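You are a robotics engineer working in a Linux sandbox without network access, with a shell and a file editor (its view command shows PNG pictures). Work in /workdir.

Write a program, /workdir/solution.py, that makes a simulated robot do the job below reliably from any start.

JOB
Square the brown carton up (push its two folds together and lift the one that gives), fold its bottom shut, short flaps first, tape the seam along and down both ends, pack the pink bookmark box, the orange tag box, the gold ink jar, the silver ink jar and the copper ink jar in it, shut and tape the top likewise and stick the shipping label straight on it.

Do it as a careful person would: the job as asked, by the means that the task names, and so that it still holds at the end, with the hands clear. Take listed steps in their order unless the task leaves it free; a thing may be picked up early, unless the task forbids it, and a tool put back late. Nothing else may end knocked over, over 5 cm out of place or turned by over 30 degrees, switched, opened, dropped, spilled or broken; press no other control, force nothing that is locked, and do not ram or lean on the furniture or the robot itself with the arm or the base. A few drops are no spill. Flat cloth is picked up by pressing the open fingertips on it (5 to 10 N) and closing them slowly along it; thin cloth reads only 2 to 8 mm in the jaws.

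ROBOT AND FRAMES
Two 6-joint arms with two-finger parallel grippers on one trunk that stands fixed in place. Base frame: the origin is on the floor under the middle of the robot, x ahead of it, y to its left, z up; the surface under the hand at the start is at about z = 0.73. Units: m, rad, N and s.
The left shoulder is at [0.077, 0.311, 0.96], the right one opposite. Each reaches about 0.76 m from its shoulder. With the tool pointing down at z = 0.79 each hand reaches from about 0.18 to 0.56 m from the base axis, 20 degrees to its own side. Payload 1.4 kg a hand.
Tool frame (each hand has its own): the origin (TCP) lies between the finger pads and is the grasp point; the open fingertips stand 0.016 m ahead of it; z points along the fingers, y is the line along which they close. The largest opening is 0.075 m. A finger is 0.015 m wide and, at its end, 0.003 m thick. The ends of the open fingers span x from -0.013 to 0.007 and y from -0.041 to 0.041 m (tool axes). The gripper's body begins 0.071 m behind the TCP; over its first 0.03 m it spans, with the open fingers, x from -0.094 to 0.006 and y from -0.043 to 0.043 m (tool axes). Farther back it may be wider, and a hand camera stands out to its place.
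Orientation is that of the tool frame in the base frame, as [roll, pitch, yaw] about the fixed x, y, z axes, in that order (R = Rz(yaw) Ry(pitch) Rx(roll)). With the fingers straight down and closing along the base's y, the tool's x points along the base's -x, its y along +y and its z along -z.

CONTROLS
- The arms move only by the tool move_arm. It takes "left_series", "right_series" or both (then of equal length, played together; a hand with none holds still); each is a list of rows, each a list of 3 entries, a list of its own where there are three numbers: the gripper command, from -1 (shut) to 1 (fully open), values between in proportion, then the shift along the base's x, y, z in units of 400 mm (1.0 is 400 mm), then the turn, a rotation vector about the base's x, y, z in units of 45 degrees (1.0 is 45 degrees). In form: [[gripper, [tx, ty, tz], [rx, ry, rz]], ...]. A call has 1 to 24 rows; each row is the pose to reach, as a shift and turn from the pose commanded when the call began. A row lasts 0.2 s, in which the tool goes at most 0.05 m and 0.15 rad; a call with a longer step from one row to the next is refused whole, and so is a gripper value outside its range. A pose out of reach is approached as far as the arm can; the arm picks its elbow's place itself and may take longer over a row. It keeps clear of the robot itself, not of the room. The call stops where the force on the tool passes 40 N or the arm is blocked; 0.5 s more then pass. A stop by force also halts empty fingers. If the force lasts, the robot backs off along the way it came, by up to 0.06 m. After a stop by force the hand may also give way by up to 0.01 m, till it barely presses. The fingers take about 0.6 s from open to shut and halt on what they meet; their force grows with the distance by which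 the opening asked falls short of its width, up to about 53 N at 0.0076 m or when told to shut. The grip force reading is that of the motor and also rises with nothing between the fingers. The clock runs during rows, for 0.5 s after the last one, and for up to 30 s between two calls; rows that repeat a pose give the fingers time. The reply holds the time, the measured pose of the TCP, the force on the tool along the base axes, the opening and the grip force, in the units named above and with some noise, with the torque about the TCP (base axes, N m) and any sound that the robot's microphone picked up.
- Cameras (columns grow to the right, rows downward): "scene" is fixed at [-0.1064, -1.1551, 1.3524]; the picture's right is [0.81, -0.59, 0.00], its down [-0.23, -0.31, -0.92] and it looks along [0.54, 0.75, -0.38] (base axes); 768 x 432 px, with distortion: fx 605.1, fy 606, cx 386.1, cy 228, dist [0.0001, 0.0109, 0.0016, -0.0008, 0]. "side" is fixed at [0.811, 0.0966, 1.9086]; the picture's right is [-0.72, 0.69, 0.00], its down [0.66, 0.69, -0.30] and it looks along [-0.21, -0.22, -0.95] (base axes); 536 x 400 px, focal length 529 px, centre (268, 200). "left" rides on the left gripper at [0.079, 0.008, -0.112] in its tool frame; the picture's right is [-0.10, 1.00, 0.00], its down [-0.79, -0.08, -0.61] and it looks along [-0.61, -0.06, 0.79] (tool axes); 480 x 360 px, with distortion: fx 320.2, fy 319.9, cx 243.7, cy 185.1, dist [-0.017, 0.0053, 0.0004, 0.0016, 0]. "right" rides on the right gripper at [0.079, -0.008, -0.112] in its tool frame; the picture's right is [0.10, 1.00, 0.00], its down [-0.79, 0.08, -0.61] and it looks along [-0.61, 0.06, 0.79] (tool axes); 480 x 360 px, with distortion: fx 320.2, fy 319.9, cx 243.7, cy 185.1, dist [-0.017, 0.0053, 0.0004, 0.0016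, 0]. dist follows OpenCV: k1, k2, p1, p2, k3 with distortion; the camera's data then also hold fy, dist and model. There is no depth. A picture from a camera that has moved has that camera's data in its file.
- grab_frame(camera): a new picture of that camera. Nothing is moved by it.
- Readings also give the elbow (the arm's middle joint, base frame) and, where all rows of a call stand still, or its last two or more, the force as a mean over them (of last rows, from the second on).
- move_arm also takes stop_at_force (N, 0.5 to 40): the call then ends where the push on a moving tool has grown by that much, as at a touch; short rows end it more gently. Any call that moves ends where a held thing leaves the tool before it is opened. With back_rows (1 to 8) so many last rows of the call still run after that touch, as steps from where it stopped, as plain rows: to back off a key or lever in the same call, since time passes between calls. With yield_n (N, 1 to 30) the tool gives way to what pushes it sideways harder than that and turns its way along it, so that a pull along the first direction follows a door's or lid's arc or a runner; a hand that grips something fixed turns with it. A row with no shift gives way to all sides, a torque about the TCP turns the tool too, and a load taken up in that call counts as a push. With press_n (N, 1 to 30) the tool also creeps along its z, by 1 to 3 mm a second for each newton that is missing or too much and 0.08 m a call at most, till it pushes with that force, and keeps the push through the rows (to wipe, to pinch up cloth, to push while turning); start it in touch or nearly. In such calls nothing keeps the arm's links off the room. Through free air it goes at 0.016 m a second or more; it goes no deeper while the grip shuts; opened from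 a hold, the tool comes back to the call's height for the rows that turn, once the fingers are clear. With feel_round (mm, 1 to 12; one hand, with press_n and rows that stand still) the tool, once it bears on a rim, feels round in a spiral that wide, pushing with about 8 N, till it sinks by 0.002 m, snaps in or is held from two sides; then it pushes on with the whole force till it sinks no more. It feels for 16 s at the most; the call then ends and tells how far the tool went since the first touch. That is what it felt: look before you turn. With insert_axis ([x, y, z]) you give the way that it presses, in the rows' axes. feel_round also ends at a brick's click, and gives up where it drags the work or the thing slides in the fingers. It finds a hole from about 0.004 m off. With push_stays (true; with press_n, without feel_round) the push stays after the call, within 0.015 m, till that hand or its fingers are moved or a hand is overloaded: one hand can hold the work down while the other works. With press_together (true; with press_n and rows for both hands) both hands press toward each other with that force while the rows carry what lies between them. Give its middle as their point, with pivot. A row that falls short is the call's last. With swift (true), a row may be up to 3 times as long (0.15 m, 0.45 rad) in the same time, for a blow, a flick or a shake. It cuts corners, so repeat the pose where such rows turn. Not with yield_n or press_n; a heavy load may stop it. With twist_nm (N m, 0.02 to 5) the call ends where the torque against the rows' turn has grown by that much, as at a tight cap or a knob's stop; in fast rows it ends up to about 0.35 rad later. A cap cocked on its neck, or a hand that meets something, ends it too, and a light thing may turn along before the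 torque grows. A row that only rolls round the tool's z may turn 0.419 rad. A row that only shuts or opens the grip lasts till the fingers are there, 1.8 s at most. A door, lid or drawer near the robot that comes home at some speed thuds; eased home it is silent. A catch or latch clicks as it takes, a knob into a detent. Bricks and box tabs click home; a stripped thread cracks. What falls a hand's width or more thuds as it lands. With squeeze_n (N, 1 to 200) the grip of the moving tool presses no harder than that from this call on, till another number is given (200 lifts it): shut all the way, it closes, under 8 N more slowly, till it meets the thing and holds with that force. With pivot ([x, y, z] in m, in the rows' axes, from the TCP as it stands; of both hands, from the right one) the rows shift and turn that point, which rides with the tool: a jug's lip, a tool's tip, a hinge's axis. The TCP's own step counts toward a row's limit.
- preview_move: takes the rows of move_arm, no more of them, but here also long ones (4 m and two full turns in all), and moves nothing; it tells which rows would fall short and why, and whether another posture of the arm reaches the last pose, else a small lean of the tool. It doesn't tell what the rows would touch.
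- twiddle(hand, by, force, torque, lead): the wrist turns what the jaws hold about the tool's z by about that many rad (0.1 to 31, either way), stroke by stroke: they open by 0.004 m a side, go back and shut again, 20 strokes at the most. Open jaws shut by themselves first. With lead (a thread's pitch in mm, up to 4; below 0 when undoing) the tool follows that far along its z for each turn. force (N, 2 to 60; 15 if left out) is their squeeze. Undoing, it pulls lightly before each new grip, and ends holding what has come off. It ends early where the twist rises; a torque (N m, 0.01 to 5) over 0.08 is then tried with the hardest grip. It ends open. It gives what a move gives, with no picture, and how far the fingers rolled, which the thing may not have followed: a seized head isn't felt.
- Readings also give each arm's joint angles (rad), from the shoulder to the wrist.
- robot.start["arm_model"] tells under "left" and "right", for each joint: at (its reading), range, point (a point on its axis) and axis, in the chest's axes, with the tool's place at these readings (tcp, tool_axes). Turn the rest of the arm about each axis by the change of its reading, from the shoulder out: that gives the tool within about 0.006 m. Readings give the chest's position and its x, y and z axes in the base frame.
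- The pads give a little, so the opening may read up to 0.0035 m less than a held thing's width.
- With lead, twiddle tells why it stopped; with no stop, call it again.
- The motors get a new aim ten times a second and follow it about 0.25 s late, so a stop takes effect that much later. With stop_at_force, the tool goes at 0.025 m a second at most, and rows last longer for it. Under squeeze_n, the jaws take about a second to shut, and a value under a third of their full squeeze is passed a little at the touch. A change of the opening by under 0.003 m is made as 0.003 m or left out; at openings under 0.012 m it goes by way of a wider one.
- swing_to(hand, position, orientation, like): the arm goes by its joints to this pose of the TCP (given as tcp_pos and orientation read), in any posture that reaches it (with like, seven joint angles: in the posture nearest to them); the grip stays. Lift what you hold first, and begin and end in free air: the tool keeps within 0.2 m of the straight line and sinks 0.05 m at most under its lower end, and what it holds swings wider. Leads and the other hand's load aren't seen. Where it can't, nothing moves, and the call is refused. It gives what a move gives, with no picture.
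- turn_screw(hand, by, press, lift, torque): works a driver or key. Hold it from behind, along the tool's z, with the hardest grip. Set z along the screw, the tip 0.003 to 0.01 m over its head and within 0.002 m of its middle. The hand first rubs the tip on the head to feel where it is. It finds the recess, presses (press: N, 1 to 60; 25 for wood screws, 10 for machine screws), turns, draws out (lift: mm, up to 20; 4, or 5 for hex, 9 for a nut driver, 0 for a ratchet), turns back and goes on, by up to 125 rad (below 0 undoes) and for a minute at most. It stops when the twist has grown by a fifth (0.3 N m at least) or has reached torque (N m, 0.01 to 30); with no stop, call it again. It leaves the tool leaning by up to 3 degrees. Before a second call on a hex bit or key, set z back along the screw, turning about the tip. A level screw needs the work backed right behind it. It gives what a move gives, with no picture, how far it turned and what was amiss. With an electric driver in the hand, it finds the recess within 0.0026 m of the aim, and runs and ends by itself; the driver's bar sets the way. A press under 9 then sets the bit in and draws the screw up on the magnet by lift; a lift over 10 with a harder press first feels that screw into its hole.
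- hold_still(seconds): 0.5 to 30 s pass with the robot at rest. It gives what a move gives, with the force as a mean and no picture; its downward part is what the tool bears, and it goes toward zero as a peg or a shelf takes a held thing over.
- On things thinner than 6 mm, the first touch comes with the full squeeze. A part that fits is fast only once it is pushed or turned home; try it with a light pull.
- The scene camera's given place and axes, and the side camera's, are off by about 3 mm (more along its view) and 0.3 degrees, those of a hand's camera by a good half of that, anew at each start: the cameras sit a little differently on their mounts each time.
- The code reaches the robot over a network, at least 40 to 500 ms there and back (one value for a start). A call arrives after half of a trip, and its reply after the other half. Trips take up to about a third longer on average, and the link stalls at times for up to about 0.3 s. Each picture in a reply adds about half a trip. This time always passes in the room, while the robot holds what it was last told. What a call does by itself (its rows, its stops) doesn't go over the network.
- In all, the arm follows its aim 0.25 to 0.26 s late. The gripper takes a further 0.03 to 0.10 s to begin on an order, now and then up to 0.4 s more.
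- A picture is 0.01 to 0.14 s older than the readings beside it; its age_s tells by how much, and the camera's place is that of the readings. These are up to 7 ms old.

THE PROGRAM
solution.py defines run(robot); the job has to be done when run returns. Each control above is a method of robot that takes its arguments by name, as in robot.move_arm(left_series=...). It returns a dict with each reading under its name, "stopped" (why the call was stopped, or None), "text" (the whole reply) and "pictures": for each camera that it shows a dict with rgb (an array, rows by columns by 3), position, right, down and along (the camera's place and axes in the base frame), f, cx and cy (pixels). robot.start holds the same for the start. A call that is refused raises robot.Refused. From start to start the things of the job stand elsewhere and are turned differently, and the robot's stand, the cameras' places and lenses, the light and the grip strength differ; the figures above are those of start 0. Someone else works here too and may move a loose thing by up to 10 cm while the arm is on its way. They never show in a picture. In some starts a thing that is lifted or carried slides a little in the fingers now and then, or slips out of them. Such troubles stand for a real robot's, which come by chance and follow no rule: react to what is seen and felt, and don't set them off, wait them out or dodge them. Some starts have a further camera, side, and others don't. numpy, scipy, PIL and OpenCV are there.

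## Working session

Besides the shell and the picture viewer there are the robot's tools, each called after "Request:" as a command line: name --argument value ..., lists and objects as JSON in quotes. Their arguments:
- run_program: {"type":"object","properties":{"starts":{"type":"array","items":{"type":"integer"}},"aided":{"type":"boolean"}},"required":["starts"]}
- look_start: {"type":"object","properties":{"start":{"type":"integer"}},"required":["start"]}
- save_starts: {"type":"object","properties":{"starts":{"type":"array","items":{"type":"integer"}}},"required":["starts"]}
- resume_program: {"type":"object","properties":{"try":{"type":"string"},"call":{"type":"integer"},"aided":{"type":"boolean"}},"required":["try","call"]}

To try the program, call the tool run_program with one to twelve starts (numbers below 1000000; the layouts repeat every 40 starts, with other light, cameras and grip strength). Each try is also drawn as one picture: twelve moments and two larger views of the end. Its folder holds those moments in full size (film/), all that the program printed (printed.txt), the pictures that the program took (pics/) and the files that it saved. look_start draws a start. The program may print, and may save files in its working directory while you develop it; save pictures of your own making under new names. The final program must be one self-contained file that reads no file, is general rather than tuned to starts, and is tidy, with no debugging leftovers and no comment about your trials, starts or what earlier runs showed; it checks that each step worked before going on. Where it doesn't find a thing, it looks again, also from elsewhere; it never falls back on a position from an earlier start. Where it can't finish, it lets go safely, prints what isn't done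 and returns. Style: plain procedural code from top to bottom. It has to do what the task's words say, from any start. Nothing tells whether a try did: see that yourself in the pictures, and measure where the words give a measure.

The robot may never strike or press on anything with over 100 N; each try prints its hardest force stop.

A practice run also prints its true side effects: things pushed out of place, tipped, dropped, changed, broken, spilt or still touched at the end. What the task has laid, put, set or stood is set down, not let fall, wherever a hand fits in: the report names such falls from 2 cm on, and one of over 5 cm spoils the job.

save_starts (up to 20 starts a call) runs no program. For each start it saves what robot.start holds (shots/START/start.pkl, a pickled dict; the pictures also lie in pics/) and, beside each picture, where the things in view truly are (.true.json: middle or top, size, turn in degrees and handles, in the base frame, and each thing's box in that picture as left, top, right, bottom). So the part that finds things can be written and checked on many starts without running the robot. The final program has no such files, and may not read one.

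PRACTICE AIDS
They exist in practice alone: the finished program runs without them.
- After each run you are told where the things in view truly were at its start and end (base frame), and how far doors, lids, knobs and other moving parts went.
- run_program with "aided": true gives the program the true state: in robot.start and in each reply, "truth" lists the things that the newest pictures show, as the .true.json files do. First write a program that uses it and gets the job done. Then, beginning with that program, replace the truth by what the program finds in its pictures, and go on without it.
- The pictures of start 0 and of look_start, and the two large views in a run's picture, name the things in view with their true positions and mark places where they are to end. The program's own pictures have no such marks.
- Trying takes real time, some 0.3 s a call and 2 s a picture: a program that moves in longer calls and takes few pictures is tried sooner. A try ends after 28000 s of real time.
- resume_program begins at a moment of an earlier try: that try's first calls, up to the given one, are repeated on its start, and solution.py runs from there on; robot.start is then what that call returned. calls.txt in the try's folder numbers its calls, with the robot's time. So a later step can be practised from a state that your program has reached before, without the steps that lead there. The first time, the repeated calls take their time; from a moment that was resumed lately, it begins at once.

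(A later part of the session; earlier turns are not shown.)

```bash
cd /workdir && sed -n 330,614p src/base.py
```

```text
    """Presses down at a pose with as much of a force as the soft arm gives without taking itself for blocked."""
    force = min(force, force * 0.075 / (lead(hand, at, -force * EZ, S['point'][hand]) + 1e-9))
    must(any(go(hand, at + (-share * force * EZ,), step=0.01) for share in (1, 0.7)), 'the %s hand cannot press there' % hand)


def stay(*hands, rows=2, **options):
    return play({h: [(S['want'][h], S['push'][h])] * rows for h in hands}, **options)


def settle(*hands, tol=0.0015, tries=3):
    """Leads the joints of hands in free air on till they stand where they are wanted."""
    for _ in range(tries):
        off = [h for h in hands if lag(h) > tol]
        if not off:
            return
        for h in off:
            miss = S['want'][h] - read_joints(h)
            miss[np.abs(miss) < 0.002] = 0
            way = S['way'][h]
            S['trim'][h] = np.clip(S['trim'][h] + 0.8 * miss * np.abs(way), -0.12, 0.12)
            S['way'][h] = np.where(miss == 0, way, np.sign(miss) * np.where(way * miss > 0, 1, 0.7))
        stay(*off)


def open_to(hand, opening):
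    """Sets the opening that the fingers take with the next move."""
    S['grip'][hand] = np.clip(opening / 0.0375 - 1, -1, 1)


def grip(hand, opening, rows=3, **options):
    open_to(hand, opening)
    stay(hand, rows=rows, **options)
    return width(hand)


# ---------------------------------------------------------------- planning

def box(middle, axes, half):
    return np.asarray(middle, float), axes, np.asarray(half, float)


def obstacles(*but):
    """The table, the robot's trunk and the known things as boxes, without those named."""
    fixed = [box([0.7, 0, TABLE - 0.2], np.eye(3), [0.55, 2, 0.2]), box([-0.12, 0, 0.59], np.eye(3), [0.3, 0.42, 0.3]),
             box([-0.19, 0, 0.9], np.eye(3), [0.3, 0.35, 0.1])]
    return fixed + [b for name, boxes in S['things'].items() if name not in but for b in boxes]


def hand_shape(hand, opening=None):
    """Balls that cover a hand and what it holds: tool x, y, z, radius and the gap that each should keep."""
    half = ((S['grip'][hand] + 1) * 0.0375 if opening is None else opening) / 2
    balls = []
    for d in np.arange(0.012, 0.088, 0.005):
        thick = 0.002 + 0.176 * d + 0.18 * max(0, d - 0.025)
        balls += [[x, y, 0.016 - d, 0, 0.13 * d] for x in (0.007, -0.004 - 0.9 * d) for y in (-half - thick, half + thick)]
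    balls += [[0.002 - 0.45 * d, side * (half + 0.36 * d - 0.012), 0.016 - d, 0.01, 0.008] for d in (0.05, 0.072) for side in (-1, 1)]
    balls += [[x, y, -0.086, 0.016, 0.012] for x in (-0.08, -0.056, -0.032, -0.008) for y in (-0.03, 0, 0.03)]
    balls += [[0.079, 0, -0.115, 0.02, 0.012], [0.05, 0, -0.125, 0.01, 0.012], [0.02, 0, -0.13, 0.012, 0.012]]
    balls += [[-0.044, 0, z, 0.036, 0.015] for z in (-0.125, -0.166, -0.2)]
    return np.vstack([balls, np.c_[S['held'][hand], np.full(len(S['held'][hand]), 0.012)]])


def arm_balls(hand, q, shape):
    """The middles of the balls of a hand and its arm at joint readings q, with their radii and gaps."""
    p, R = true_pose(hand, q)
    q = q + S['fault'][hand][:6]
    elbow, wrist = links(hand, q)[:2]
    link = turns(2, q[..., 0]) @ turns(1, q[..., 1] + q[..., 2] + q[..., 3] - np.pi / 2)
    motor = [wrist + link @ vec(x, 0, z) for x, z in ((0.074, 0.052), (0.074, 0.084), (0.035, 0.03))]
    arm = np.stack(motor + [wrist + (elbow - wrist) * t for t in (0, 0.25, 0.5, 0.75, 1)] + [elbow + (shoulder(hand) - elbow) * t for t in (0.2, 0.4)], -2)
    middles = np.concatenate([p[..., None, :] + shape[:, :3] @ R.swapaxes(-1, -2), arm], -2)
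    return middles, np.r_[shape[:, 3], [0.033] * 3, [0.045] * 4, [0.06, 0.06, 0.05]], np.r_[shape[:, 4], [0.02] * 10]


def gaps(middles, boxes):
    """The distance of points from the nearest box; below 0 inside."""
    flat = middles.reshape(-1, 3).astype(np.float32)
    best = np.full(len(flat), np.inf, np.float32)
    for middle, axes, half in boxes:
        d = np.abs(flat @ axes.astype(np.float32) - (middle @ axes).astype(np.float32)) - half.astype(np.float32)
        outside = np.maximum(d, 0)
        best = np.minimum(best, np.sqrt(np.einsum('ij,ij->i', outside, outside)) + np.minimum(np.maximum(np.maximum(d[:, 0], d[:, 1]), d[:, 2]), 0))
    return best.reshape(middles.shape[:-1])


def apart(middles, hand, q):
    """The distance of points from an arm that stands at q."""
    others, radii, _ = arm_balls(hand, q, hand_shape(hand))
    keep = np.r_[np.arange(0, 64, 7), np.arange(64, len(radii))]
    d = np.sqrt(np.maximum((middles ** 2).sum(-1)[..., None] - 2 * middles @ others[keep].T + (others[keep] ** 2).sum(-1), 0))
    return (d - np.maximum(radii[keep], 0.012)).min(-1)


def crowding(hand, q, other):
    """The least distance from the axis of one hand to that of the other arm; the robot stops where it falls to about 0.12."""
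    lines = []
    for h, angles in ((hand, q), (OTHER[hand], other)):
        elbow, wrist, p, R = links(h, angles)
        lines.append([np.stack([p, p + R @ vec(-0.044, 0, -0.086), p + R @ vec(-0.044, 0, -0.166)], -2)[..., None, :],
                      np.stack([elbow + (end - elbow) * t for end in (wrist, shoulder(h)) for t in np.arange(0, 0.9, 0.2)], -2)[..., None, :, :]])
    return np.minimum(*[np.linalg.norm(a[0] - b[1], axis=-1).min((-2, -1)) for a, b in (lines, lines[::-1])])


def give(hand, p, R, force):
    """About how far the soft wrist gives when the tool pushes with a force."""
    lever = p - links(hand, joints(hand, p, R))[1]
    return np.linalg.norm(np.cross(lever, force), axis=-1) * np.linalg.norm(lever, axis=-1) / STIFF[3]


def tool_axes():
    """Orientations of the tool all over the lower half of the sphere."""
    if 'axes' not in S:
        S['axes'] = np.array([rot(heading(az + 90), -tilt) @ frame(-EZ, heading(spin))
                              for tilt in range(0, 91, 10) for az in np.linspace(0, 360, int(24 * np.sin(np.radians(tilt))) + 1, endpoint=False)
                              for spin in range(0, 360, 20)])
    return S['axes']


def pose_costs(hand, p, R, boxes, other=None, opening=None, soft=()):
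    """What speaks against each of many tool poses: joints near their ends, boxes and the other arm too near.
    The fingers' ends may touch the soft boxes."""
    q = joints(hand, p, R)
    free = slack(q)
    cost, ok = np.full(len(q), np.inf), free > 0.08
    if ok.any():
        middles, radii, gap = arm_balls(hand, q[ok], hand_shape(hand, opening))
        d = gaps(middles, boxes)
        if len(soft):
            d[:, 12:] = np.minimum(d[:, 12:], gaps(middles[:, 12:], soft) + 0.003)
        wrist = np.linalg.norm((middles[:, -7] - shoulder(hand))[:, :2], axis=1)
        cost[ok] = (np.maximum(0.45 - free[ok], 0) / 0.25) ** 2 + (np.maximum(0.16 - wrist, 0) / 0.03) ** 2
        cost[ok] += (np.maximum(0.16 - np.linalg.norm(middles[:, 64:86] - shoulder(hand), axis=-1).min(-1), 0) / 0.02) ** 2
        if other is not None:
            d = np.minimum(d, apart(middles, OTHER[hand], other) - 0.01)
            cost[ok] += (np.maximum(0.16 - crowding(hand, q[ok], other), 0) / 0.01) ** 2
        clear = ((d - radii) / gap).min(-1)
        cost[ok] += (np.maximum(1.3 - clear, 0) / 0.6) ** 2 + (np.maximum(0.5 - clear, 0) / 0.12) ** 2
    return cost


def touches(at, into, **more):
    """A stage at which the shut fingertips meet a surface."""
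    return dict(poses=touching(at, tool_axes(), into), opening=0, **more)


def pinches(at, normal, opening, **more):
    """A stage at which the fingers close along a normal."""
    first = frame(cross(normal, vec(0.3, 0.2, 1)), normal)[:, [1, 0, 2]] * vec(-1, 1, 1)
    R = np.array([rot(normal, a) @ first * flip for a in range(0, 360, 5) for flip in (vec(1, 1, 1), vec(-1, -1, 1))])
    return dict(poses=(np.tile(at, (len(R), 1)), R), opening=opening, **more)


def plan(hand, stages):
    """Picks a tool pose for each stage, so that the hand keeps clear and turns little.
    A stage holds poses, opening and boxes, and perhaps soft (boxes), other (the other arm's joints),
    off (a shift that the tool must be able to make), force (with which it is to push) and extra (a cost for each pose)."""
    layers = []
    for stage in stages:
        p, R = stage['poses']
        cost = (give(hand, p, R, stage.get('force', np.zeros(3))) / 0.02) ** 2 + stage.get('extra', 0)
        for at in [p] + ([p + stage['off']] if 'off' in stage else []):
            cost = cost + pose_costs(hand, at, R, stage['boxes'], stage.get('other'), stage['opening'], stage.get('soft', ()))
        keep = np.argsort(cost)[:500]
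        keep = keep[cost[keep] < 60]
        if not len(keep):
            return None, np.inf
        total, came = cost[keep], None
        if layers:
            before, sofar, _ = layers[-1]
            swing = np.arccos(np.clip((R[keep].reshape(-1, 9) @ before[1].reshape(-1, 9).T - 1) / 2, -1, 1))
            options = sofar + (swing / 0.5) ** 2 + 0.6 * swing + 100 * (swing > 0.9)
            came, total = options.argmin(1), total + options.min(1)
        layers.append(((p[keep], R[keep]), total, came))
    k, poses = layers[-1][1].argmin(), []
    cost = layers[-1][1][k]
    for (p, R), _, came in layers[::-1]:
        poses.insert(0, (p[k], R[k]))
        k = k if came is None else came[k]
    return poses, cost


def easiest(hand, ways, boxes, opening=None):
    """Of (extra cost, list of poses), the list that the arm can follow most easily, with its cost."""
    p, R = [np.array([at[i] for _, way in ways for at in way]) for i in (0, 1)]
    costs = pose_costs(hand, p, R, boxes, None, opening).reshape(len(ways), -1).max(1) + [extra for extra, _ in ways]
    return ways[costs.argmin()][1], costs.min()


def joint_line(corners, step):
    path = [corners[0][None]]
    for a, b in zip(corners, corners[1:]):
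        n = int(np.abs(b - a).max() / step) + 1
        path.append(a + (b - a) * np.arange(1, n + 1)[:, None] / n)
    return np.vstack(path)


def travel(hand, target, roughly=False):
    """Takes a hand by its joints to a pose, on a way that keeps clear of the things and of the other arm.
    Where the robot will not go the whole way, it tries another; roughly, it is content with as far as it got."""
    for k in range(3):
        arrived = play({hand: [(q, np.zeros(3)) for q in free_way(hand, joints(hand, *target), k)]})
        if arrived and (hand in S['astray'] or (lag(hand) > 0.008 and hand not in S['taken'])):
            anchor(hand)
        if arrived or roughly:
            return
        must(not S['last']['stopped'], 'the %s arm was stopped on its way' % hand)
    raise Trouble('the %s arm does not get where it should' % hand)


def free_way(hand, q1, seed):
    """Joint angles that lead to q1 clear of everything; with seed 0, the straight way is among those tried."""
    boxes, shape = obstacles(), hand_shape(hand)
    shape = np.vstack([shape, np.r_[TIP, 0.008, 0]])

    def clearance(q):
        (middles, radii, _), other = arm_balls(hand, q, shape), S['want'][OTHER[hand]]
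        return np.minimum((np.minimum(gaps(middles, boxes), apart(middles, OTHER[hand], other) - 0.01) - radii).min(-1), crowding(hand, q, other) - 0.125)

    q0 = S['want'][hand]
    ends = np.maximum(clearance(np.array([q0, q1])), 0.004)
    ways, chance = [[q0, q1]][seed:], np.random.default_rng(seed)
    for k in range(80 * seed, 300):
        lift = [vec(0, -chance.uniform(0, 0.25 + k / 300), 0, 0, 0, 0) + chance.normal(0, 0.04 + k / 900, 6) for _ in range(2)]
        t = chance.uniform(0, 0.4, 2) * (k % 2)
        ways.append([q0, q0 + (q1 - q0) * t[0] + lift[0], q1 + (q0 - q1) * t[1] + lift[1], q1])
    best = -np.inf, None
    for way in sorted(ways, key=lambda w: np.linalg.norm(np.diff(w, axis=0), axis=1).sum()):
        q = joint_line(way, 0.04)[1:]
        if slack(q).min() < min(0.08, slack(q0), slack(q1)):
            continue
        need = np.minimum(0.03, np.minimum(ends[0] - 0.003 + 0.06 * np.abs(q - q0).max(1), ends[1] - 0.003 + 0.06 * np.abs(q - q1).max(1)))
        best = max(best, ((clearance(q) - need).min(), way), key=lambda b: b[0])
        if best[0] >= 0:
            break
    log('travel', hand, round(best[0], 3), ends.round(3))
    if best[0] < -0.02:
        raise Trouble('the %s arm finds no free way' % hand)
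    q = joint_line(best[1], 0.1)
    if hand in S['taken']:
        # What is carried is kept low, so that it does not fall far if it slips.
        (p, R), i = true_pose(hand, q), np.arange(len(q))
        lower = joints(hand, p - np.arange(0, 0.2, 0.01)[:, None, None] * EZ, R)
        depth = ((clearance(lower[1:]) > 0.035) & (slack(lower[1:]) > 0.15)).cumprod(0).sum(0) * (i > 0) * (i < i[-1])
        q = lower[(depth + 3 * np.abs(i - i[:, None])).min(1), i]
    return list(q[1:]) + [q1]


def let_off(hand):
    """Notes that a hand holds nothing."""
    S['held'][hand], S['load'][hand] = np.zeros((0, 4)), np.zeros(4)
    S['taken'].pop(hand, None)


def withdraw(hand, by, step=0.03):
    """Shifts the fingertips, leaning the tool as far as the arm needs to get there."""
    p, R = goal(hand)
    axis = cross(p - shoulder(hand), EZ)
    poses = [tip_at(p + R @ TIP + by, rot(axis, lean) @ R) for lean in (0, 6, -6, 12, -12, 18, 26, 34)]
    return go(hand, max(poses, key=lambda pose: min(room(hand, *pose), 0.15)) + (np.zeros(3),), step=step)


def park(hand):
    way = heading(10 if hand == 'left' else -25)
    travel(hand, tip_at(shoulder(hand) + 0.33 * way + 0.03 * EZ, frame(0.5 * way - EZ, -way)))


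def camera_mount(hand):
    """The hand camera's place and its axes (right, down, along) in the tool frame."""
    s = 1 if hand == 'left' else -1
    right, along = vec(-0.10 * s, 1, 0), unit(vec(-0.61, -0.06 * s, 0.79))
    right = unit(right - along * (right @ along))
    return vec(0.079, 0.008 * s, -0.112), np.stack([right, cross(along, right), along], 1)


def aim_camera(hand, target, toward, distance):
    """Brings a hand's camera to look at a target, as nearly along toward as the arm allows."""
    at, axes = camera_mount(hand)
    sight = unit(axes @ vec(0, -0.22, 1))
    R = np.concatenate([tool_axes()] * 3)
    far = distance * np.repeat([1, 0.85, 1.2], len(tool_axes()))
    p = target - far[:, None] * (R @ sight) - R @ at
    cost = pose_costs(hand, p, R, obstacles(), S['want'][OTHER[hand]], 0.075) + 12 * (1 - R @ sight @ unit(toward)) + np.abs(far / distance - 1) * 2
    i = cost.argmin()
    log('aim', hand, cost[i].round(1), (R[i] @ sight).round(2), far[i])
    travel(hand, (p[i], R[i]), roughly=True)
```

```bash
cd /workdir && cat src/flaps.py src/carton.py
```

```text
# ---------------------------------------------------------------- folding the flaps

def bent(c, flaps, angle):
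    angles = c['flaps'].copy()
    angles[list(flaps)] = angle
    return dict(c, flaps=angles)


def squared(c, k):
    """The carton once it is square, the wall of flap k having kept its middle."""
    s = dict(c, opened=90.0)
    return moved(s, by=hinge(c, k)[0] - hinge(s, k)[0])


def tuck_way(hand, c, k, steps, sweep):
    """The easiest way to take flap k between the fingers and fold it through steps of flap angle, hand angle and opening.
    Gives the poses, the first two of which lead to the flap, and the point of the outer finger that bears on it."""
    s, other = squared(c, k), S['want'][OTHER[hand]]
    at, reach, normal = flap_frame(s, k, 0)
    axis, along = cross(normal, reach), hinge(s, k)[1]
    spots = [0.054 * reach + along * side for side in np.linspace(-1, 1, 9) * (0.052 if k % 2 else 0.08)]
    p0, R0 = [np.concatenate(part) for part in zip(*[pinches(spot, normal, 0)['poses'] for spot in spots])]
    keep = R0[..., 2] @ reach < -0.3
    p0, R0 = p0[keep], R0[keep]
    corner = np.where(R0[..., 0] @ reach < 0, 0.007, -0.004)[:, None] * EX + 0.016 * EZ
    ahead = (R0 @ corner[..., None])[..., 0]
    now = rot(EZ, bearing(hinge(c, k)[1]) - bearing(along)) @ rot(axis, c['flaps'][k])
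    way = [(at + (p0 - ahead + back * (0.04 * reach - 0.015 * R0[..., 2])) @ now.T, now @ R0) for back in (1, 0)]
    costs = [pose_costs(hand, p, R, obstacles('carton') + plates(c), other, 0.04) for p, R in way]
    for flap, angle, opening in steps:
        p = at + (p0 + CARD / 2 * normal) @ rot(axis, flap).T - (ahead + opening / 2 * normal) @ rot(axis, angle).T
        way.append((p, rot(axis, angle) @ R0))
        rest = [b for i, b in enumerate(plates(s)) if i != 4 + k]
        costs.append(pose_costs(hand, *way[-1], obstacles('carton'), other, opening, soft=rest))
    costs.append(pose_costs(hand, *way[-1], obstacles('carton') + sweep, None, opening))
    i = (np.max(costs, 0) + 0.1 * np.sum(costs, 0)).argmin()
    log('tuck', k, 'cost %.1f' % np.array(costs)[:, i].max(), np.array(costs)[:, i].round(0))
    return [(p[i], R[i]) for p, R in way], corner[i], np.sign(R0[i][:, 1] @ normal) * EY


def take_flap(hand, near, start):
    open_to(hand, 0.04)
    travel(hand, near)
    settle(hand, tries=1)
    go(hand, start, step=0.01)
    must(grip(hand, 0, rows=4, squeeze_n=40) > 0.001, 'the fingers missed the flap')


def splay(k):
    """Bends a long flap that leans inward out again, as it is in the way of the short ones."""
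    c = S['carton']
    near, start, *way = tuck_way('left', c, k, [(a, a, CARD) for a in np.r_[np.linspace(c['flaps'][k], -22, 4), -3]], [])[0]
    take_flap('left', near, start)
    go('left', *way[:-1], turn=0.08, rest=4)
    go('left', way[-1], turn=0.08)
    grip('left', 0.04)
    withdraw('left', 0.05 * EZ)
    note_carton(bent(c, [k], 0))
    view_carton([k])


def tuck(hand, k, last, sweep=()):
    """Bends a flap in between the fingers, then opens them and pushes it on to its last angle with the outer one."""
    c, most = S['carton'], 68 if k in (0, 2) else 57
    held = [(a, a, CARD) for a in np.linspace(c['flaps'][k], most, 5)]
    pushed = [(a, a - back, opening) for a, back, opening in zip(np.linspace(most, 84 if k % 2 else 77, 5)[1:], (8, 22, 38, 55), (0.012, 0.019, 0.027, 0.035))]
    pushed += [((85 + last) / 2, 20, 0.035), (last, 15, 0.035)] if k % 2 else [(last, 12, 0.035)]
    (near, start, *way), corner, outer = tuck_way(hand, c, k, held + pushed, list(sweep))
    take_flap(hand, near, start)
    must(go(hand, way[0] + (-(3 if k % 2 else 5.5) * EZ,), *way[1:5], turn=0.08), 'the flap does not fold')
    note_carton(bent(c, [k], max(c['flaps'][k], 30)))
    for (angle, _, opening), pose in zip(pushed, way[5:]):
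        open_to(hand, opening)
        S['point'][hand] = corner + opening / 2 * outer
        # A short flap that is still steep is only pressed down, as the empty carton would slide away from a push.
        steep = k % 2 and angle < 85
        go(hand, shifted(pose, -0.004 * steep * EZ) + (-(4 if k % 2 else 6) / np.sin(np.radians(angle)) * EZ,), step=0.01, turn=0.08, rest=0)
        settle(hand, tol=0.004, tries=0 if steep else 2)
    must(np.linalg.norm(tip(hand) - pose[0] - pose[1] @ S['point'][hand]) < 0.018, 'the flap does not fold')
    note_carton(bent(squared(c, k), [k], last))
    return way[-2]


def leave_flap(hand, k, above):
    S['trim'][hand] *= 0
    out = hinge(S['carton'], k)[2]
    go(hand, shifted(above, 0.004 * EZ) + (0 * EZ,), shifted(above, 0.03 * EZ + 0.005 * out), step=0.008)
    S['point'][hand] = TIP
    withdraw(hand, (hinge(S['carton'], k)[0][2] + 0.1 - tip(hand)[2]) * EZ + 0.01 * out)
    note_carton(bent(S['carton'], [k], 0.55 * S['carton']['flaps'][k] - 5))


def crease(k):
    """Pushes a short flap into the carton and pinches it against its wall, so that it stays down."""
    c = S['carton']
    at, along, out, end = hinge(c, k)
    p, R = [np.concatenate(part) for part in zip(*[pinches(at + along * side, out, 0)['poses'] for side in np.arange(-0.045, 0.046, 0.015)])]
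    p, R = p[R[..., 2] @ end < -0.7] - 0.016 * R[R[..., 2] @ end < -0.7][..., 2], R[R[..., 2] @ end < -0.7]
    steps = [(0.07, 0.008, 0.075), (0.025, 0.008, 0.075), (0, 0.016, 0.075), (-0.032, 0.02, 0.075), (-0.032, 0.012, 0.045), (-0.032, 0.004, 0.02), (-0.032, 0.003, 0.006)]
    boxes = obstacles('carton') + [b for i, b in enumerate(plates(c)) if i not in (4 + k, k % 4)]
    costs = [pose_costs('right', p + height * end - inward * out, R, boxes, None, opening) for height, inward, opening in steps]
    i = (np.max(costs, 0) + 0.1 * np.sum(costs, 0)).argmin()
    log('crease', k, 'cost %.1f' % np.array(costs)[:, i].max(), np.array(costs)[:, i].round(0))
    way = [(p[i] + height * end - inward * out, R[i]) for height, inward, _ in steps]
    open_to('right', 0.075)
    travel('right', way[0])
    settle('right', tries=1)
    S['point']['right'] = vec(0.001, -0.038 * np.sign(R[i][:, 1] @ out), 0.016)
    go('right', way[1], way[2] + (-3 * EZ,), way[3] + (-4 * EZ,), step=0.01)
    for j in (4, 5, 6):
        open_to('right', steps[j][2])
        go('right', way[j] + (-2 * EZ,), step=0.005, rest=2)
    for j in (5, 4, 3):
        open_to('right', steps[j][2])
        go('right', way[j], step=0.005)
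    go('right', way[2] + (0 * EZ,), way[1], step=0.006)
    go('right', way[0])
    S['point']['right'] = TIP
    note_carton(bent(c, [k], 88))


def seam(c, end):
    """The middle of the shut end's outer face and the direction along it, away from the left arm."""
    u = c['axes'][:, 0]
    return (hinge(c, 4 * end)[0] + hinge(c, 4 * end + 2)[0]) / 2 + CARD / 2 * EZ, u * np.sign(u @ (c['middle'] - shoulder('left')))


def press_pose(end, height, back=0.075):
    """The left hand over the near end of the seam, a finger on either side of it."""
    middle, along = seam(S['carton'], end)
    return tip_at(middle - back * along + height * EZ, frame(along - EZ, -EZ), FACE)


def press_flaps(end):
    """The left hand's open fingers, one on each long flap, press both shut and stay there."""
    across, bias = cross(EZ, seam(S['carton'], end)[1]), np.zeros(3)
    open_to('left', 0.075)
    travel('left', shifted(press_pose(end, 0.075), -0.006 * across))
    settle('left', tries=2)
    S['point']['left'] = FACE
    for height, aside, opening, force in ((0.048, -0.006, 0.075, 0), (0.03, 0.005, 0.075, 1.5), (0.018, 0.01, 0.068, 3.5), (0.008, 0.008, 0.058, 5.5),
                                          (0, 0.004, 0.05, 8), (0, 0.004, 0.05, 13)):
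        open_to('left', opening)
        p, R = shifted(press_pose(end, height), aside * across)
        press('left', (p + bias, R), force)
        miss = p + R @ FACE - tip('left')
        bias = np.clip(bias + 0.6 * miss, -0.015, 0.015) * vec(1, 1, 0)
        log('   press', height, (-1000 * miss @ shaft(S['carton'])[0]).round(0))
    must(np.linalg.norm(miss) < 0.028 and miss[2] > -0.008, 'the long flaps do not go down')
    note_carton(bent(S['carton'], range(4 * end, 4 * end + 4), 90))


def bear(hand, spots, force, others, sweep=()):
    """Presses down on the easiest of some spots of the carton, clear of the other arm at these joint angles."""
    p, R = [np.concatenate(part) for part in zip(*[touching(spot, tool_axes(), -EZ) for spot in spots])]
    boxes = obstacles('carton') + list(sweep)
    cost = np.max([pose_costs(hand, p, R, boxes, q, 0, plates(S['carton'])) for q in others], 0) + 3 * (1 + R[:, 2, 2]) ** 2
    cost += pose_costs(hand, p + 0.04 * EZ, R, boxes) + (give(hand, p, R, force * EZ) / 0.05) ** 2
    hold = p[cost.argmin()], R[cost.argmin()]
    log('bear', hand, 'cost %.1f' % cost.min())
    S['point'][hand], S['grip'][hand] = TIP, -1
    travel(hand, shifted(hold, 0.035 * EZ))
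    settle(hand, tries=1)
    go(hand, shifted(hold, 0.004 * EZ), step=0.01, rest=0)
    press(hand, hold, force)
    return hold


def lift_off(hand, by=0.03 * EZ):
    go(hand, shifted(goal(hand), by) + (0 * EZ,), step=0.01)
    S['point'][hand] = TIP


def sweep_of(k):
    return [plates(bent(S['carton'], [k], a))[4 + k] for a in (0, 20, 35, 50, 65, 80)]


def hold_short_flap(k, sweep):
    """The right hand folds a short flap and keeps it down, clear of a long flap's sweep. Gives the pose by which it can leave."""
    c = S['carton']
    if c['flaps'][k] > 58:
        at, reach, _ = flap_frame(c, k, 92)
        return bear('right', [at + 0.05 * reach + side * hinge(c, k)[1] for side in (-0.045, -0.03, 0.03, 0.045)], 3, [S['want']['left']], sweep)
    above = tuck('right', k, 98, sweep)
    S['trim']['right'] *= 0
    stay('right')
    return above


def clear_way(*long_flaps):
    for k in long_flaps[::-1]:
        if S['carton']['flaps'][k] > 4.5:
            splay(k)


def fold_flaps(end):
    """The near short flap is creased so that it stays down; the right hand holds the far one, then the first long one, while the left folds on."""
    c = S['carton']
    along = seam(c, end)[1]
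    across = cross(EZ, along)
    near, far = sorted((4 * end + 1, 4 * end + 3), key=lambda k: hinge(c, k)[0] @ along)
    second, first = sorted((4 * end, 4 * end + 2), key=lambda k: hinge(c, k)[0] @ across)
    if c['flaps'][[first, second]].max() < 25 or c['flaps'][[near, far]].min() < 25:
        clear_way(first, second)
        if c['flaps'][near] < 45:
            leave_flap('right', near, tuck('right', near, 120))
            see_carton()
        if S['carton']['flaps'][near] < 84:
            crease(near)
            stand(end, 1.4)
            clear_way(first, second)
        mark('creased')
        above = hold_short_flap(far, sweep_of(first))
        must(see_carton() < 0.035, 'the carton was dragged along')
    if S['carton']['flaps'][first] < 38:
        above_first = tuck('left', first, 86)
        if S['push']['right'].any():
            leave_flap('right', far, above)
        note_carton(bent(S['carton'], [near, far], 90))
        see_carton()
        middle, along = seam(S['carton'], end)
        bear('right', [middle + s * along + (0.031 if end else 0.036) * cross(EZ, along) for s in (0.03, 0.055, 0.08)], 10,
             [S['want']['left'], joints('left', *press_pose(end, 0.075))], sweep_of(second))
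        leave_flap('left', first, above_first)
        note_carton(bent(S['carton'], [first], 90))
        see_carton()
        mark('first')
    if S['carton']['flaps'][second] < 38:
        leave_flap('left', second, tuck('left', second, 86))
        see_carton()
    press_flaps(end)
    if S['push']['right'].any():
        lift_off('right')
    see_carton([first, second, far])
    must(S['carton']['flaps'][[first, second, far]].min() > 45, 'a flap is still up')
    note_carton(bent(S['carton'], [first, second, far], 90))


# ---------------------------------------------------------------- the carton's model

LONG, WIDE, TALL, CARD, FLAP = 0.22, 0.15, 0.101, 0.0035, 0.0763


def carton(middle, axes, opened, flaps):
    """Axes: along the long walls, across them, bottom to top. Flaps: four at the bottom, four at the top, in degrees inward."""
    return {'middle': np.asarray(middle, float), 'axes': axes, 'opened': float(opened), 'flaps': np.asarray(flaps, float)}


def folds(c):
    """The middles of the four folds; wall k runs from fold k to the next, and walls 0 and 2 are the long ones."""
    u, v, _ = c['axes'].T
    half = WIDE / 2 * (np.sin(np.radians(c['opened'])) * v - np.cos(np.radians(c['opened'])) * u)
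    return c['middle'] + np.array([-LONG / 2 * u - half, LONG / 2 * u - half, LONG / 2 * u + half, -LONG / 2 * u + half])


def hinge(c, k):
    """Middle of the hinge of flap k, with the directions along it, out of the wall and out of the carton's end."""
    a, b = folds(c)[[k % 4, (k + 1) % 4]]
    along, end = unit(b - a), c['axes'][:, 2] * (1 if k > 3 else -1)
    out = cross(along, c['axes'][:, 2])
    return (a + b) / 2 + out * CARD / 2 + end * (0.047 if k % 2 else 0.051), along, out, end


def flap_frame(c, k, angle=None):
    """The hinge of flap k, the direction from it to the flap's edge and the flap's outer normal."""
    at, _, out, end = hinge(c, k)
    a = np.radians(c['flaps'][k] if angle is None else angle)
    return at, np.cos(a) * end - np.sin(a) * out, np.cos(a) * out + np.sin(a) * end


def plates(c):
    """The four walls and the eight flaps as boxes."""
    walls, flaps = [], []
    for k in range(8):
        at, along, out, end = hinge(c, k)
        _, reach, normal = flap_frame(c, k)
        half = (WIDE if k % 2 else LONG) / 2
        flaps.append(box(at + reach * FLAP / 2, np.stack([along, reach, normal], 1), [half - 0.003, FLAP / 2, CARD / 2]))
        if k < 4:
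            walls.append(box(at - end * ((at - c['middle']) @ end), np.stack([along, end, out], 1), [half, TALL / 2, CARD / 2]))
    return walls + flaps


def moved(c, turn=np.eye(3), about=None, by=0):
    about = c['middle'] if about is None else about
    return dict(c, middle=about + turn @ (c['middle'] - about) + by, axes=turn @ c['axes'])


def reopened(c, opened):
    """The lying carton opened to another angle, the wall on the table staying where it is."""
    s = dict(c, opened=float(opened))
    return moved(s, by=folds(c)[0] - folds(s)[0])


def corners(boxes):
    signs = np.array([[x, y, z] for x in (-1, 1) for y in (-1, 1) for z in (-1, 1)])
    return np.vstack([middle + (signs * half) @ axes.T for middle, axes, half in boxes])


def on_table(c):
    return moved(c, by=(TABLE - corners(plates(c))[:, 2].min()) * EZ)


def bench():
    """The carton's working place, on the table and clear of the tray, and the turn of its long walls that suits both arms there."""
    place = vec(max(np.clip(S['edge'] + 0.16, 0.43, 0.445), S['edge'] + 0.065), min(-0.2, corners(S['things']['tray'])[:, 1].min() - 0.155), 0)
    return place, bearing(place - shoulder('right')) - 62


def note_carton(c):
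    S['carton'], S['things']['carton'] = c, plates(c)
```

```bash
cd /workdir && cat mv.sh; grep -n "STEP\|TROUBLE\|MARK\|see #\|tuck\|crease" runs/119_start341/log.txt | cut -c1-220 | head -70
```

```text
#!/bin/bash
# mv.sh run from-regex skip n
cd /workdir; d=$(ls -d runs/$1* | tail -1); sed -n "/$2/,\$p" $d/log.txt | sed -E 's/\. /  /g; s/\.\]/]/g; s/ +/ /g; s/\[ /[/g' | cut -c1-${W:-150} | tail -n +${3:-1} | head -${4:-40}
1:STEP finding the things None 0.0
93:MARK finding the things 52
94:STEP squaring the carton up 52 136.0
99:  see #55 0 ['sc', 'le'] found 0.97 [ 476. -261.  736.] yaw 89 open 2 [0. 0. 0. 0. 0. 0. 0. 0.] ERR [-2.  3.  0.] rot [-0. -0. -0.] open 0 flaps [ 0.  0.  0. -0.  0.  0.  0. -0.]
110:  see #61 0 ['sc', 'le'] found 0.94 [ 475. -262.  736.] yaw 89 open 2 [0. 0. 0. 0. 0. 0. 0. 0.] ERR [-2.  2. -0.] rot [-0. -0. -0.] open 0 flaps [ 0.  0.  0. -0.  0.  0.  0. -0.]
141:  see #75 0 ['sc', 'le'] found 0.96 [ 383. -253.  736.] yaw 74 open 2 [0. 0. 0. 0. 0. 0. 0. 0.] ERR [-2.  2. -0.] rot [-0.  0. -0.] open 0 flaps [ 0.  0.  0. -0.  0.  0.  0. -0.]
151:  see #80 0 ['sc', 'le'] found 0.93 [ 382. -252.  736.] yaw 75 open 2 [0. 0. 0. 0. 0. 0. 0. 0.] ERR [-2.  3. -0.] rot [-0. -0. -0.] open 0 flaps [ 0.  0.  0. -0.  0.  0.  0. -0.]
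195:  see #104 0 ['sc'] found 0.81 [ 410. -177.  809.] yaw 75 open 79 [-0. -3. -0. -1. -1.  0.  0. -1.] ERR [ 3.  7. -0.] rot [-0. -0.  0.] open 1 flaps [ 0.  0.  0. -0.  0.  0.  0. -0.]
229:  see #122 0 ['sc', 'le'] found 0.80 [ 442. -255.  812.] yaw 117 open 82 [ 1. -1. -1. -2. -3.  0.  1.  1.] ERR [1. 3. 5.] rot [0. 0. 0.] open -1 flaps [ 0.  0.  0. -0.  0.  0.  0. -0.]
232:MARK squaring the carton up 124
233:STEP standing it on its top 124 256.9
237:  see #127 0 ['sc', 'le'] found 0.78 [ 441. -257.  814.] yaw 117 open 82 [ 1. -1. -1. -2. -4.  1.  2.  1.] ERR [-0.  1.  6.] rot [ 0.  0. -0.] open -1 flaps [ 0.  0.  0. -0.  0.  0.  0. -0.]
254:  see #140 0 ['sc', 'le'] found 0.82 [ 439. -184.  857.] yaw 10 open 76 [-0.  2. -1. -1.  0.  1.  1.  0.] ERR [-1.  2.  1.] rot [ 0. -0.  0.] open 1 flaps [ 0.  0.  0. -1.  0.  0.  0. -0.]
270:  see #152 0 ['sc', 'le'] found 0.77 [ 441. -205.  857.] yaw -48 open 76 [-1. -1. -0.  1.  1.  1.  1.  0.] ERR [-1.  3.  1.] rot [ 0. -0. -0.] open -0 flaps [ 0.  0. -0. -1.  0.  0. -0. -0.]
273:MARK standing it on its top 154
274:STEP shutting and taping the bottom 154 334.7
295:  see #171 0 ['sc', 'le'] found 0.73 [ 441. -204.  857.] yaw -49 open 76 [-2. -1.  1. -0.  1.  0.  0.  1.] ERR [-1.  4.  1.] rot [-0. -0. -1.] open 1 flaps [ 0.  0. -0. -1.  0.  0. -0. -0.]
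298:tuck 3 cost 1.8 [0. 0. 0. 0. 0. 0. 1. 2. 1. 0. 0. 1. 1. 0.]
315:TROUBLE 187 the flap does not fold
325:STEP shutting and taping the bottom 194 409.9
329:  see #197 0 ['sc', 'le'] found 0.75 [ 422. -205.  857.] yaw -42 open 91 [-3. 12.  4.  8. -0. -0.  1. -1.] ERR [-0.  4.  1.] rot [ 0. -0. -0.] open -0 flaps [ 0.  0. -1. 73.  0.  0.  2. -0.]
335:  see #201 0 ['sc', 'le'] found 0.75 [ 420. -207.  857.] yaw -43 open 91 [-3. 11.  4.  7.  0. -0.  2. -1.] ERR [-2.  2.  1.] rot [ 0. -0. -1.] open 0 flaps [ 0.  0. -1. 73.  0.  0.  2. -0.]
344:TROUBLE 206 the fingers missed the flap
354:STEP shutting and taping the bottom 213 455.8
358:  see #216 0 ['sc', 'le'] found 0.78 [ 426. -209.  857.] yaw -40 open 90 [-3. 11.  4.  7.  1.  0.  2. -0.] ERR [-1.  3.  1.] rot [ 0. -0. -1.] open 0 flaps [ 0.  1. -1. 73.  0.  0.  2. -0.]
374:  see #228 0 ['sc', 'le'] found 0.75 [ 440. -200.  857.] yaw -45 open 87 [-2. 10.  2.  6.  1.  0.  2. -0.] ERR [-0.  3.  1.] rot [ 0.  0. -0.] open -0 flaps [ 0.  1. -1. 73.  0.  0.  2. -0.]
377:tuck 3 cost 3.4 [0. 0. 0. 0. 0. 0. 1. 3. 1. 0. 0. 0. 1. 0.]
382:TROUBLE 232 the fingers missed the flap
392:STEP shutting and taping the bottom 239 513.3
396:  see #242 0 ['sc', 'le'] found 0.83 [ 441. -199.  857.] yaw -45 open 88 [-2.  9.  1.  7.  2.  0.  0.  0.] ERR [0. 4. 1.] rot [-0. -0. -0.] open 0 flaps [ 0.  1. -1. 73.  0.  0.  2. -0.]
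399:tuck 3 cost 2.2 [0. 0. 0. 0. 0. 0. 1. 2. 1. 0. 0. 0. 1. 0.]
405:TROUBLE 247 the fingers missed the flap
415:STEP shutting and taping the bottom 254 544.8
419:  see #257 0 ['sc', 'le'] found 0.81 [ 441. -199.  857.] yaw -45 open 88 [-1.  9. -0.  7.  2. -0. -0.  1.] ERR [1. 4. 1.] rot [-0. -0. -1.] open 0 flaps [ 0.  1. -1. 73.  0.  0.  2. -0.]
422:tuck 3 cost 1.6 [0. 0. 0. 0. 0. 0. 1. 2. 1. 0. 0. 1. 1. 0.]
428:TROUBLE 262 the fingers missed the flap
438:STEP shutting and taping the bottom 269 576.0
442:  see #272 0 ['sc', 'le'] found 0.80 [ 441. -198.  857.] yaw -45 open 88 [-1.  8. -2.  7.  2. -0. -1.  1.] ERR [1. 5. 1.] rot [-0. -0. -0.] open 0 flaps [ 0.  1. -1. 73.  0.  0.  2. -0.]
445:tuck 3 cost 2.0 [0. 0. 0. 0. 0. 0. 1. 2. 1. 1. 0. 1. 2. 0.]
451:TROUBLE 277 the fingers missed the flap
```

```bash
cd /workdir && grep -n "STEP\|TROUBLE\|MARK" runs/119_start351/log.txt | cut -c1-220 | head -70; cat src/pack.py
```

```text
1:STEP finding the things None 0.0
97:MARK finding the things 53
98:STEP squaring the carton up 53 135.1
238:MARK squaring the carton up 125
239:STEP standing it on its top 125 254.5
281:MARK standing it on its top 156
282:STEP shutting and taping the bottom 156 332.1
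322:TROUBLE 188 the flap does not fold
332:STEP shutting and taping the bottom 195 402.4
380:MARK creased 231
430:MARK first 275
475:MARK shut 310
538:MARK steady 346
611:MARK shutting and taping the bottom 385
612:STEP turning the carton over 385 740.2
691:MARK turning the carton over 437
692:STEP packing the pink bookmark box 437 861.6
715:TROUBLE 451 the fingers missed the pink bookmark box
725:STEP packing the pink bookmark box 458 905.9
744:TROUBLE 468 the pink bookmark box was moved
754:STEP packing the pink bookmark box 475 938.9
763:TROUBLE 479 the pink bookmark box is out of reach
772:STEP packing the pink bookmark box 485 955.7
790:TROUBLE 493 the pink bookmark box is out of reach
799:STEP packing the pink bookmark box 499 977.5
818:TROUBLE 508 the pink bookmark box is out of reach
827:STEP packing the pink bookmark box 514 1001.1
846:TROUBLE 523 the pink bookmark box is out of reach


# ---------------------------------------------------------------- packing

SIZES = {'pink': vec(0.16, 0.056, 0.024), 'orange': vec(0.11, 0.055, 0.032),
         'gold': vec(0.039, 0.039, 0.04), 'silver': vec(0.039, 0.039, 0.04), 'copper': vec(0.039, 0.039, 0.04)}
JARS = ('gold', 'silver', 'copper')
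# Where each thing goes: along the seam, across it and above the floor. The near end stays free for its flap to be creased.
BERTHS = {'pink': vec(0.02, 0.039, 0), 'orange': vec(0.042, -0.026, 0),
          'gold': vec(0.076, 0.033, 0.024), 'silver': vec(0.025, 0.033, 0.024), 'copper': vec(0.062, -0.026, 0.032)}
FLOOR = TABLE + 2 * CARD


def item_holds(name, leans, rolls=(0,), offsets=(0,)):
    """Tool poses on a thing, in its own frame; the hand leans toward its camera, which is on the thing's -x side."""
    depth = SIZES[name][2] / 2 - (0.016 if name == 'pink' else 0.019)
    holds = [tip_at(vec(offset, 0, depth + 0.02 * abs(np.sin(np.radians(roll)))), rot(EX, roll) @ rot(EY, -lean) @ frame(-EZ, -EX))
             for lean in leans for roll in rolls for offset in offsets]
    return np.array([h[0] for h in holds]), np.array([h[1] for h in holds])


def spins(name):
    """The turns about the upright that leave a thing as it is."""
    return np.array([rot(EZ, a) for a in range(0, 360, 15 if name in JARS else 180)])


def lift_costs(hand, name, place, axes, holds):
    """For each hold and each spin, the tool's pose on a thing that stands at a place, and what speaks against it."""
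    A = axes @ spins(name)
    p, R = place + np.einsum('sij,hj->hsi', A, holds[0]), A[None] @ holds[1][:, None]
    flat, opening = (p.reshape(-1, 3), R.reshape(-1, 3, 3)), min(SIZES[name][1] + 0.022, 0.075)
    off = 0.06 * EZ + 0.008 * unit((place - shoulder(hand)) * vec(1, 1, 0))
    cost = sum(pose_costs(hand, flat[0] + by, flat[1], obstacles(name)[1:], None, opening) for by in (0.003 * EZ, off))
    cost = cost + 300 * np.maximum(TABLE + 0.035 - (flat[0] + flat[1] @ vec(0.079, 0, -0.115))[:, 2], 0)
    return p, R, cost.reshape(p.shape[:2])


def shaft(c):
    """The open carton's walls and flaps as thick blocks, with the axes along and across its seam."""
    along = seam(c, 1)[1]
    A, high = np.stack([along, cross(EZ, along), EZ], 1), (TALL + FLAP) / 2
    middle = c['middle'] * vec(1, 1, 0) + (TABLE + high) * EZ
    return A, [box(middle + side * (half + 0.1) * A[:, i], A, np.r_[np.roll([0.1, 0.3], i), high]) for i, half in enumerate((LONG / 2, WIDE / 2)) for side in (-1, 1)]


def berth_ways(name, holds):
    """For each hold, the easiest way out of the carton from the thing's berth: its cost and the tool's poses."""
    c = S['carton']
    A, walls = shaft(c)
    size, best = SIZES[name], [(np.inf, None)] * len(holds[0])
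    foot = c['middle'] * vec(1, 1, 0) + FLOOR * EZ + A @ BERTHS[name]
    shape, packed = hand_shape('right', size[1] + 0.004)[16:], [S['things'][n][0] for n in SIZES if n != name and n in S['things']]
    rises = np.linspace(0, FLOOR + TALL + FLAP + 0.008 - foot[2], 12)
    for roll, yaw in [(roll * np.sign(BERTHS[name][1]), yaw) for roll in (5, 10, 15, 20, 25) for yaw in ((-8, 0, 8) if name in JARS else (0,))]:
        B = A @ rot(EX, roll) @ rot(EZ, yaw)
        middle = foot + (np.abs(B[2]) @ size / 2) * EZ - np.sin(np.radians(roll)) * size[2] / 2 * A[:, 1]
        for slant, lean in ((0, 0), (0.3, 0), (0, 12)):
            turn = np.array([rot(cross(foot - shoulder('right'), EZ), np.interp(rise, [0.075, 0.18], [0, lean])) @ B for rise in rises])
            R = turn[:, None] @ holds[1]
            p = middle + holds[0] @ turn.swapaxes(1, 2) + rises[:, None, None] * (EZ * (1 - slant) + slant * R[0, :, :, 2] / R[0, :, 2:, 2])
            q = joints('right', p, R)
            middles, radii, _ = arm_balls('right', q, shape)
            clear = (np.minimum(gaps(middles, walls + obstacles('carton', *SIZES)), gaps(middles, packed + walls[:1]) + 0.012) - radii).min((0, 2))
            cost = (np.maximum(0.016 - clear, 0) / 0.004) ** 2 + (np.maximum(0.2 - slack(q).min(0), 0) / 0.1) ** 2 + (roll / 25) ** 2 + lean / 50
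            cost[slack(q).min(0) < 0.04] = np.inf
            best = [min(old, (cost[i], list(zip(p[:, i], R[:, i]))), key=lambda b: b[0]) for i, old in enumerate(best)]
    return best


def packing_holds(name):
    return item_holds(name, range(-6, 49, 3)) if name in JARS else item_holds(name, range(0, 41, 4), offsets=(-0.015, 0, 0.015))


def surface(place, axes, size):
    """The height of what a thing would stand on there, or None if it is not all on the table or all in the tray."""
    feet = place + np.array([[x, y, 0] for x in (-0.5, 0, 0.5) for y in (-0.5, 0.5)]) * size @ axes.T
    middle, tray, half = S['things']['tray'][0]
    inside = (half[:2] - np.abs((feet - middle) @ tray)[:, :2]).min(1)
    if inside.min() > 0.016:
        return TABLE + 0.004
    if inside.max() < -0.01 and feet[:, 0].min() > S['edge'] + 0.008:
        return TABLE


def relay_plan(hand, name, goodness):
    """Where a hand had best put a thing for the right one to pack it: cost, the tool's poses at both places, and the thing's new place and turn."""
    place, axes, half = S['things'][name][0]
    if name in JARS:
        holds = item_holds(name, range(0, 55, 9))
    else:
        holds = item_holds(name, range(-30, 51, 10), (-14, -7, 0, 7, 14) if name == 'orange' else (-6, 0, 6), (0,) if name == 'orange' else (-0.025, 0, 0.025))
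    p, R, take = lift_costs(hand, name, place, axes, holds)
    take += (4 * (holds[1][:, 2, 1] / 0.24) ** 2 + 30 * np.abs((holds[0] + holds[1] @ TIP)[:, 0]))[:, None]
    if take.min() > 40:
        return np.inf, hand, None, None, None
    others, spots = [b for n, boxes in S['things'].items() if n not in (name, 'tray') for b in boxes], []
    for x in np.arange(0.27, 0.56, 0.02):
        for y in np.arange(-0.12, 0.16, 0.02):
            for yaw in (0,) if name in JARS else range(-30, 91, 15):
                A = rot(EZ, yaw)
                z = surface(vec(x, y, 0), A, 2 * half)
                if z and gaps(vec(x, y, z + half[2]) + np.linspace(-1, 1, 5)[:, None] * (half[0] - half[1]) * A[:, 0], others).min() > half[1] + 0.018:
                    reach = [np.linalg.norm((vec(x, y, 0) - shoulder(h))[:2]) for h in HANDS]
                    spots.append((max((reach[0] - 0.03) * (hand == 'left'), reach[1], 0.4) + 0.0003 * abs(yaw - 20), vec(x, y, z + half[2]), A))
    best, spots = (np.inf, hand, None, None, None), sorted(spots, key=lambda s: s[0])
    for _, spot, A in spots[:60:5 if name in JARS else 2]:
        p2, R2, put = lift_costs(hand, name, spot, A, holds)
        i = (take.min(1) + put.min(1)).argmin()
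        cost = take[i].min() + put[i].min() + (lift_costs('right', name, spot, A, packing_holds(name))[2].min(1) + goodness).min()
        if cost < best[0]:
            best = cost, hand, (p[i, take[i].argmin()], R[i, take[i].argmin()]), (p2[i, put[i].argmin()], R2[i, put[i].argmin()]), vec(*spot[:2], bearing(A[:, 0]))
    return best


def pick(hand, name, at):
    """Takes a thing up with the tool at this pose."""
    open_to(hand, min(SIZES[name][1] + 0.022, 0.075))
    travel(hand, shifted(at, 0.05 * EZ))
    settle(hand, tries=2)
    off = recheck(name, hand)
    must(off, 'the %s was moved' % TITLES[name])
    at, (place, axes, half) = within(off, at), S['things'][name][0]
    go(hand, shifted(at, 0.022 * EZ), step=0.015, rest=0)
    go(hand, at, step=0.006)
    settle(hand, tries=1)
    must(abs(grip(hand, 0, rows=5, squeeze_n=25) - SIZES[name][1] + 0.001) < 0.005, 'the fingers missed the %s' % TITLES[name])
    del S['things'][name]
    line = place + np.linspace(-1, 1, 5)[:, None] * (half[0] - half[1]) * axes[:, 0]
    S['held'][hand] = np.c_[(line - at[0]) @ at[1], np.full(5, half[2])]
    S['load'][hand], S['taken'][hand] = vec(0, 0, 0.016, 0.8), (name, at)
    must(withdraw(hand, 0.06 * EZ, 0.015), 'the %s slipped from the fingers' % TITLES[name])


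def release(hand, name, at, opening):
    S['load'][hand] = np.zeros(4)
    go(hand, shifted(at, -0.002 * EZ), step=0.004)
    must(np.linalg.norm(pose(hand)[0] - at[0]) < 0.02, 'the %s does not go down' % TITLES[name])
    must(width(hand) > SIZES[name][1] - 0.01, 'the %s slipped from the fingers' % TITLES[name])
    grip(hand, SIZES[name][1] + opening)
    let_off(hand)


def pack(name):
    """Puts a thing into the carton with the right hand; where that cannot take it well, it is brought nearer first."""
    if name not in S['things']:
        seek(name, [picture(camera) for camera in S['fixed']])
    view_carton()
    holds = packing_holds(name)
    ways = berth_ways(name, holds)
    goodness = np.array([w[0] for w in ways])
    p, R, cost = lift_costs('right', name, *S['things'][name][0][:2], holds)
    if (cost.min(1) + goodness).min() > goodness.min() + 1.5:
        total, hand, take, put, spot = min((relay_plan(hand, name, goodness) for hand in HANDS), key=lambda relay: relay[0])
        log('relay', hand[0] + name, 'cost %.1f' % (total - goodness.min()), spot)
        if total < (cost.min(1) + goodness).min() + 2:
            park('right')
            pick(hand, name, take)
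            travel(hand, shifted(put, 0.05 * EZ))
            go(hand, shifted(put, 0.012 * EZ), step=0.015)
            settle(hand, tries=1)
            release(hand, name, put, 0.02)
            withdraw(hand, 0.052 * EZ, 0.02)
            note(name, spot)
            park('left')
            p, R, cost = lift_costs('right', name, *S['things'][name][0][:2], holds)
    i, j = np.unravel_index((cost + goodness[:, None]).argmin(), cost.shape)
    way = ways[i][1]
    log('pack', name, 'cost %.1f %.1f' % (cost[i, j], goodness[i]))
    if cost[i, j] + goodness[i] > 60:
        del S['things'][name]
        raise Trouble('the %s is out of reach' % TITLES[name])
    pick('right', name, (p[i, j], R[i, j]))
    travel('right', way[-1])
    if see_carton() > 0.012:
        view_carton()
        way = berth_ways(name, (holds[0][i:i + 1], holds[1][i:i + 1]))[0][1]
        must(way, 'the carton was moved')
        travel('right', way[-1])
    settle('right', tries=2)
    for stretch in way[-2:8:-1], way[8:5:-1], way[5:2:-1], way[2:0:-1]:
        must(go('right', *stretch, step=0.013) and lag('right') < 0.02, 'the %s does not go into the carton' % TITLES[name])
        settle('right', tries=int(stretch[0] is way[8]))
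    release('right', name, way[0], 0.009)
    go('right', *way[1:], step=0.012)
    S['packed'].append(name)
    A = shaft(S['carton'])[0]
    note(name, vec(*(S['carton']['middle'] + A @ BERTHS[name])[:2], bearing(A[:, 0])), FLOOR - TABLE + BERTHS[name][2])
    t = truth().get(NAMES[name])
    log('packed', name, t and ((1000 * (t['centre'] - S['carton']['middle']) @ A).round(0), t['centre'][2], t['tilt'], wrap(t['yaw'] - bearing(A[:, 0]), 180)))
```

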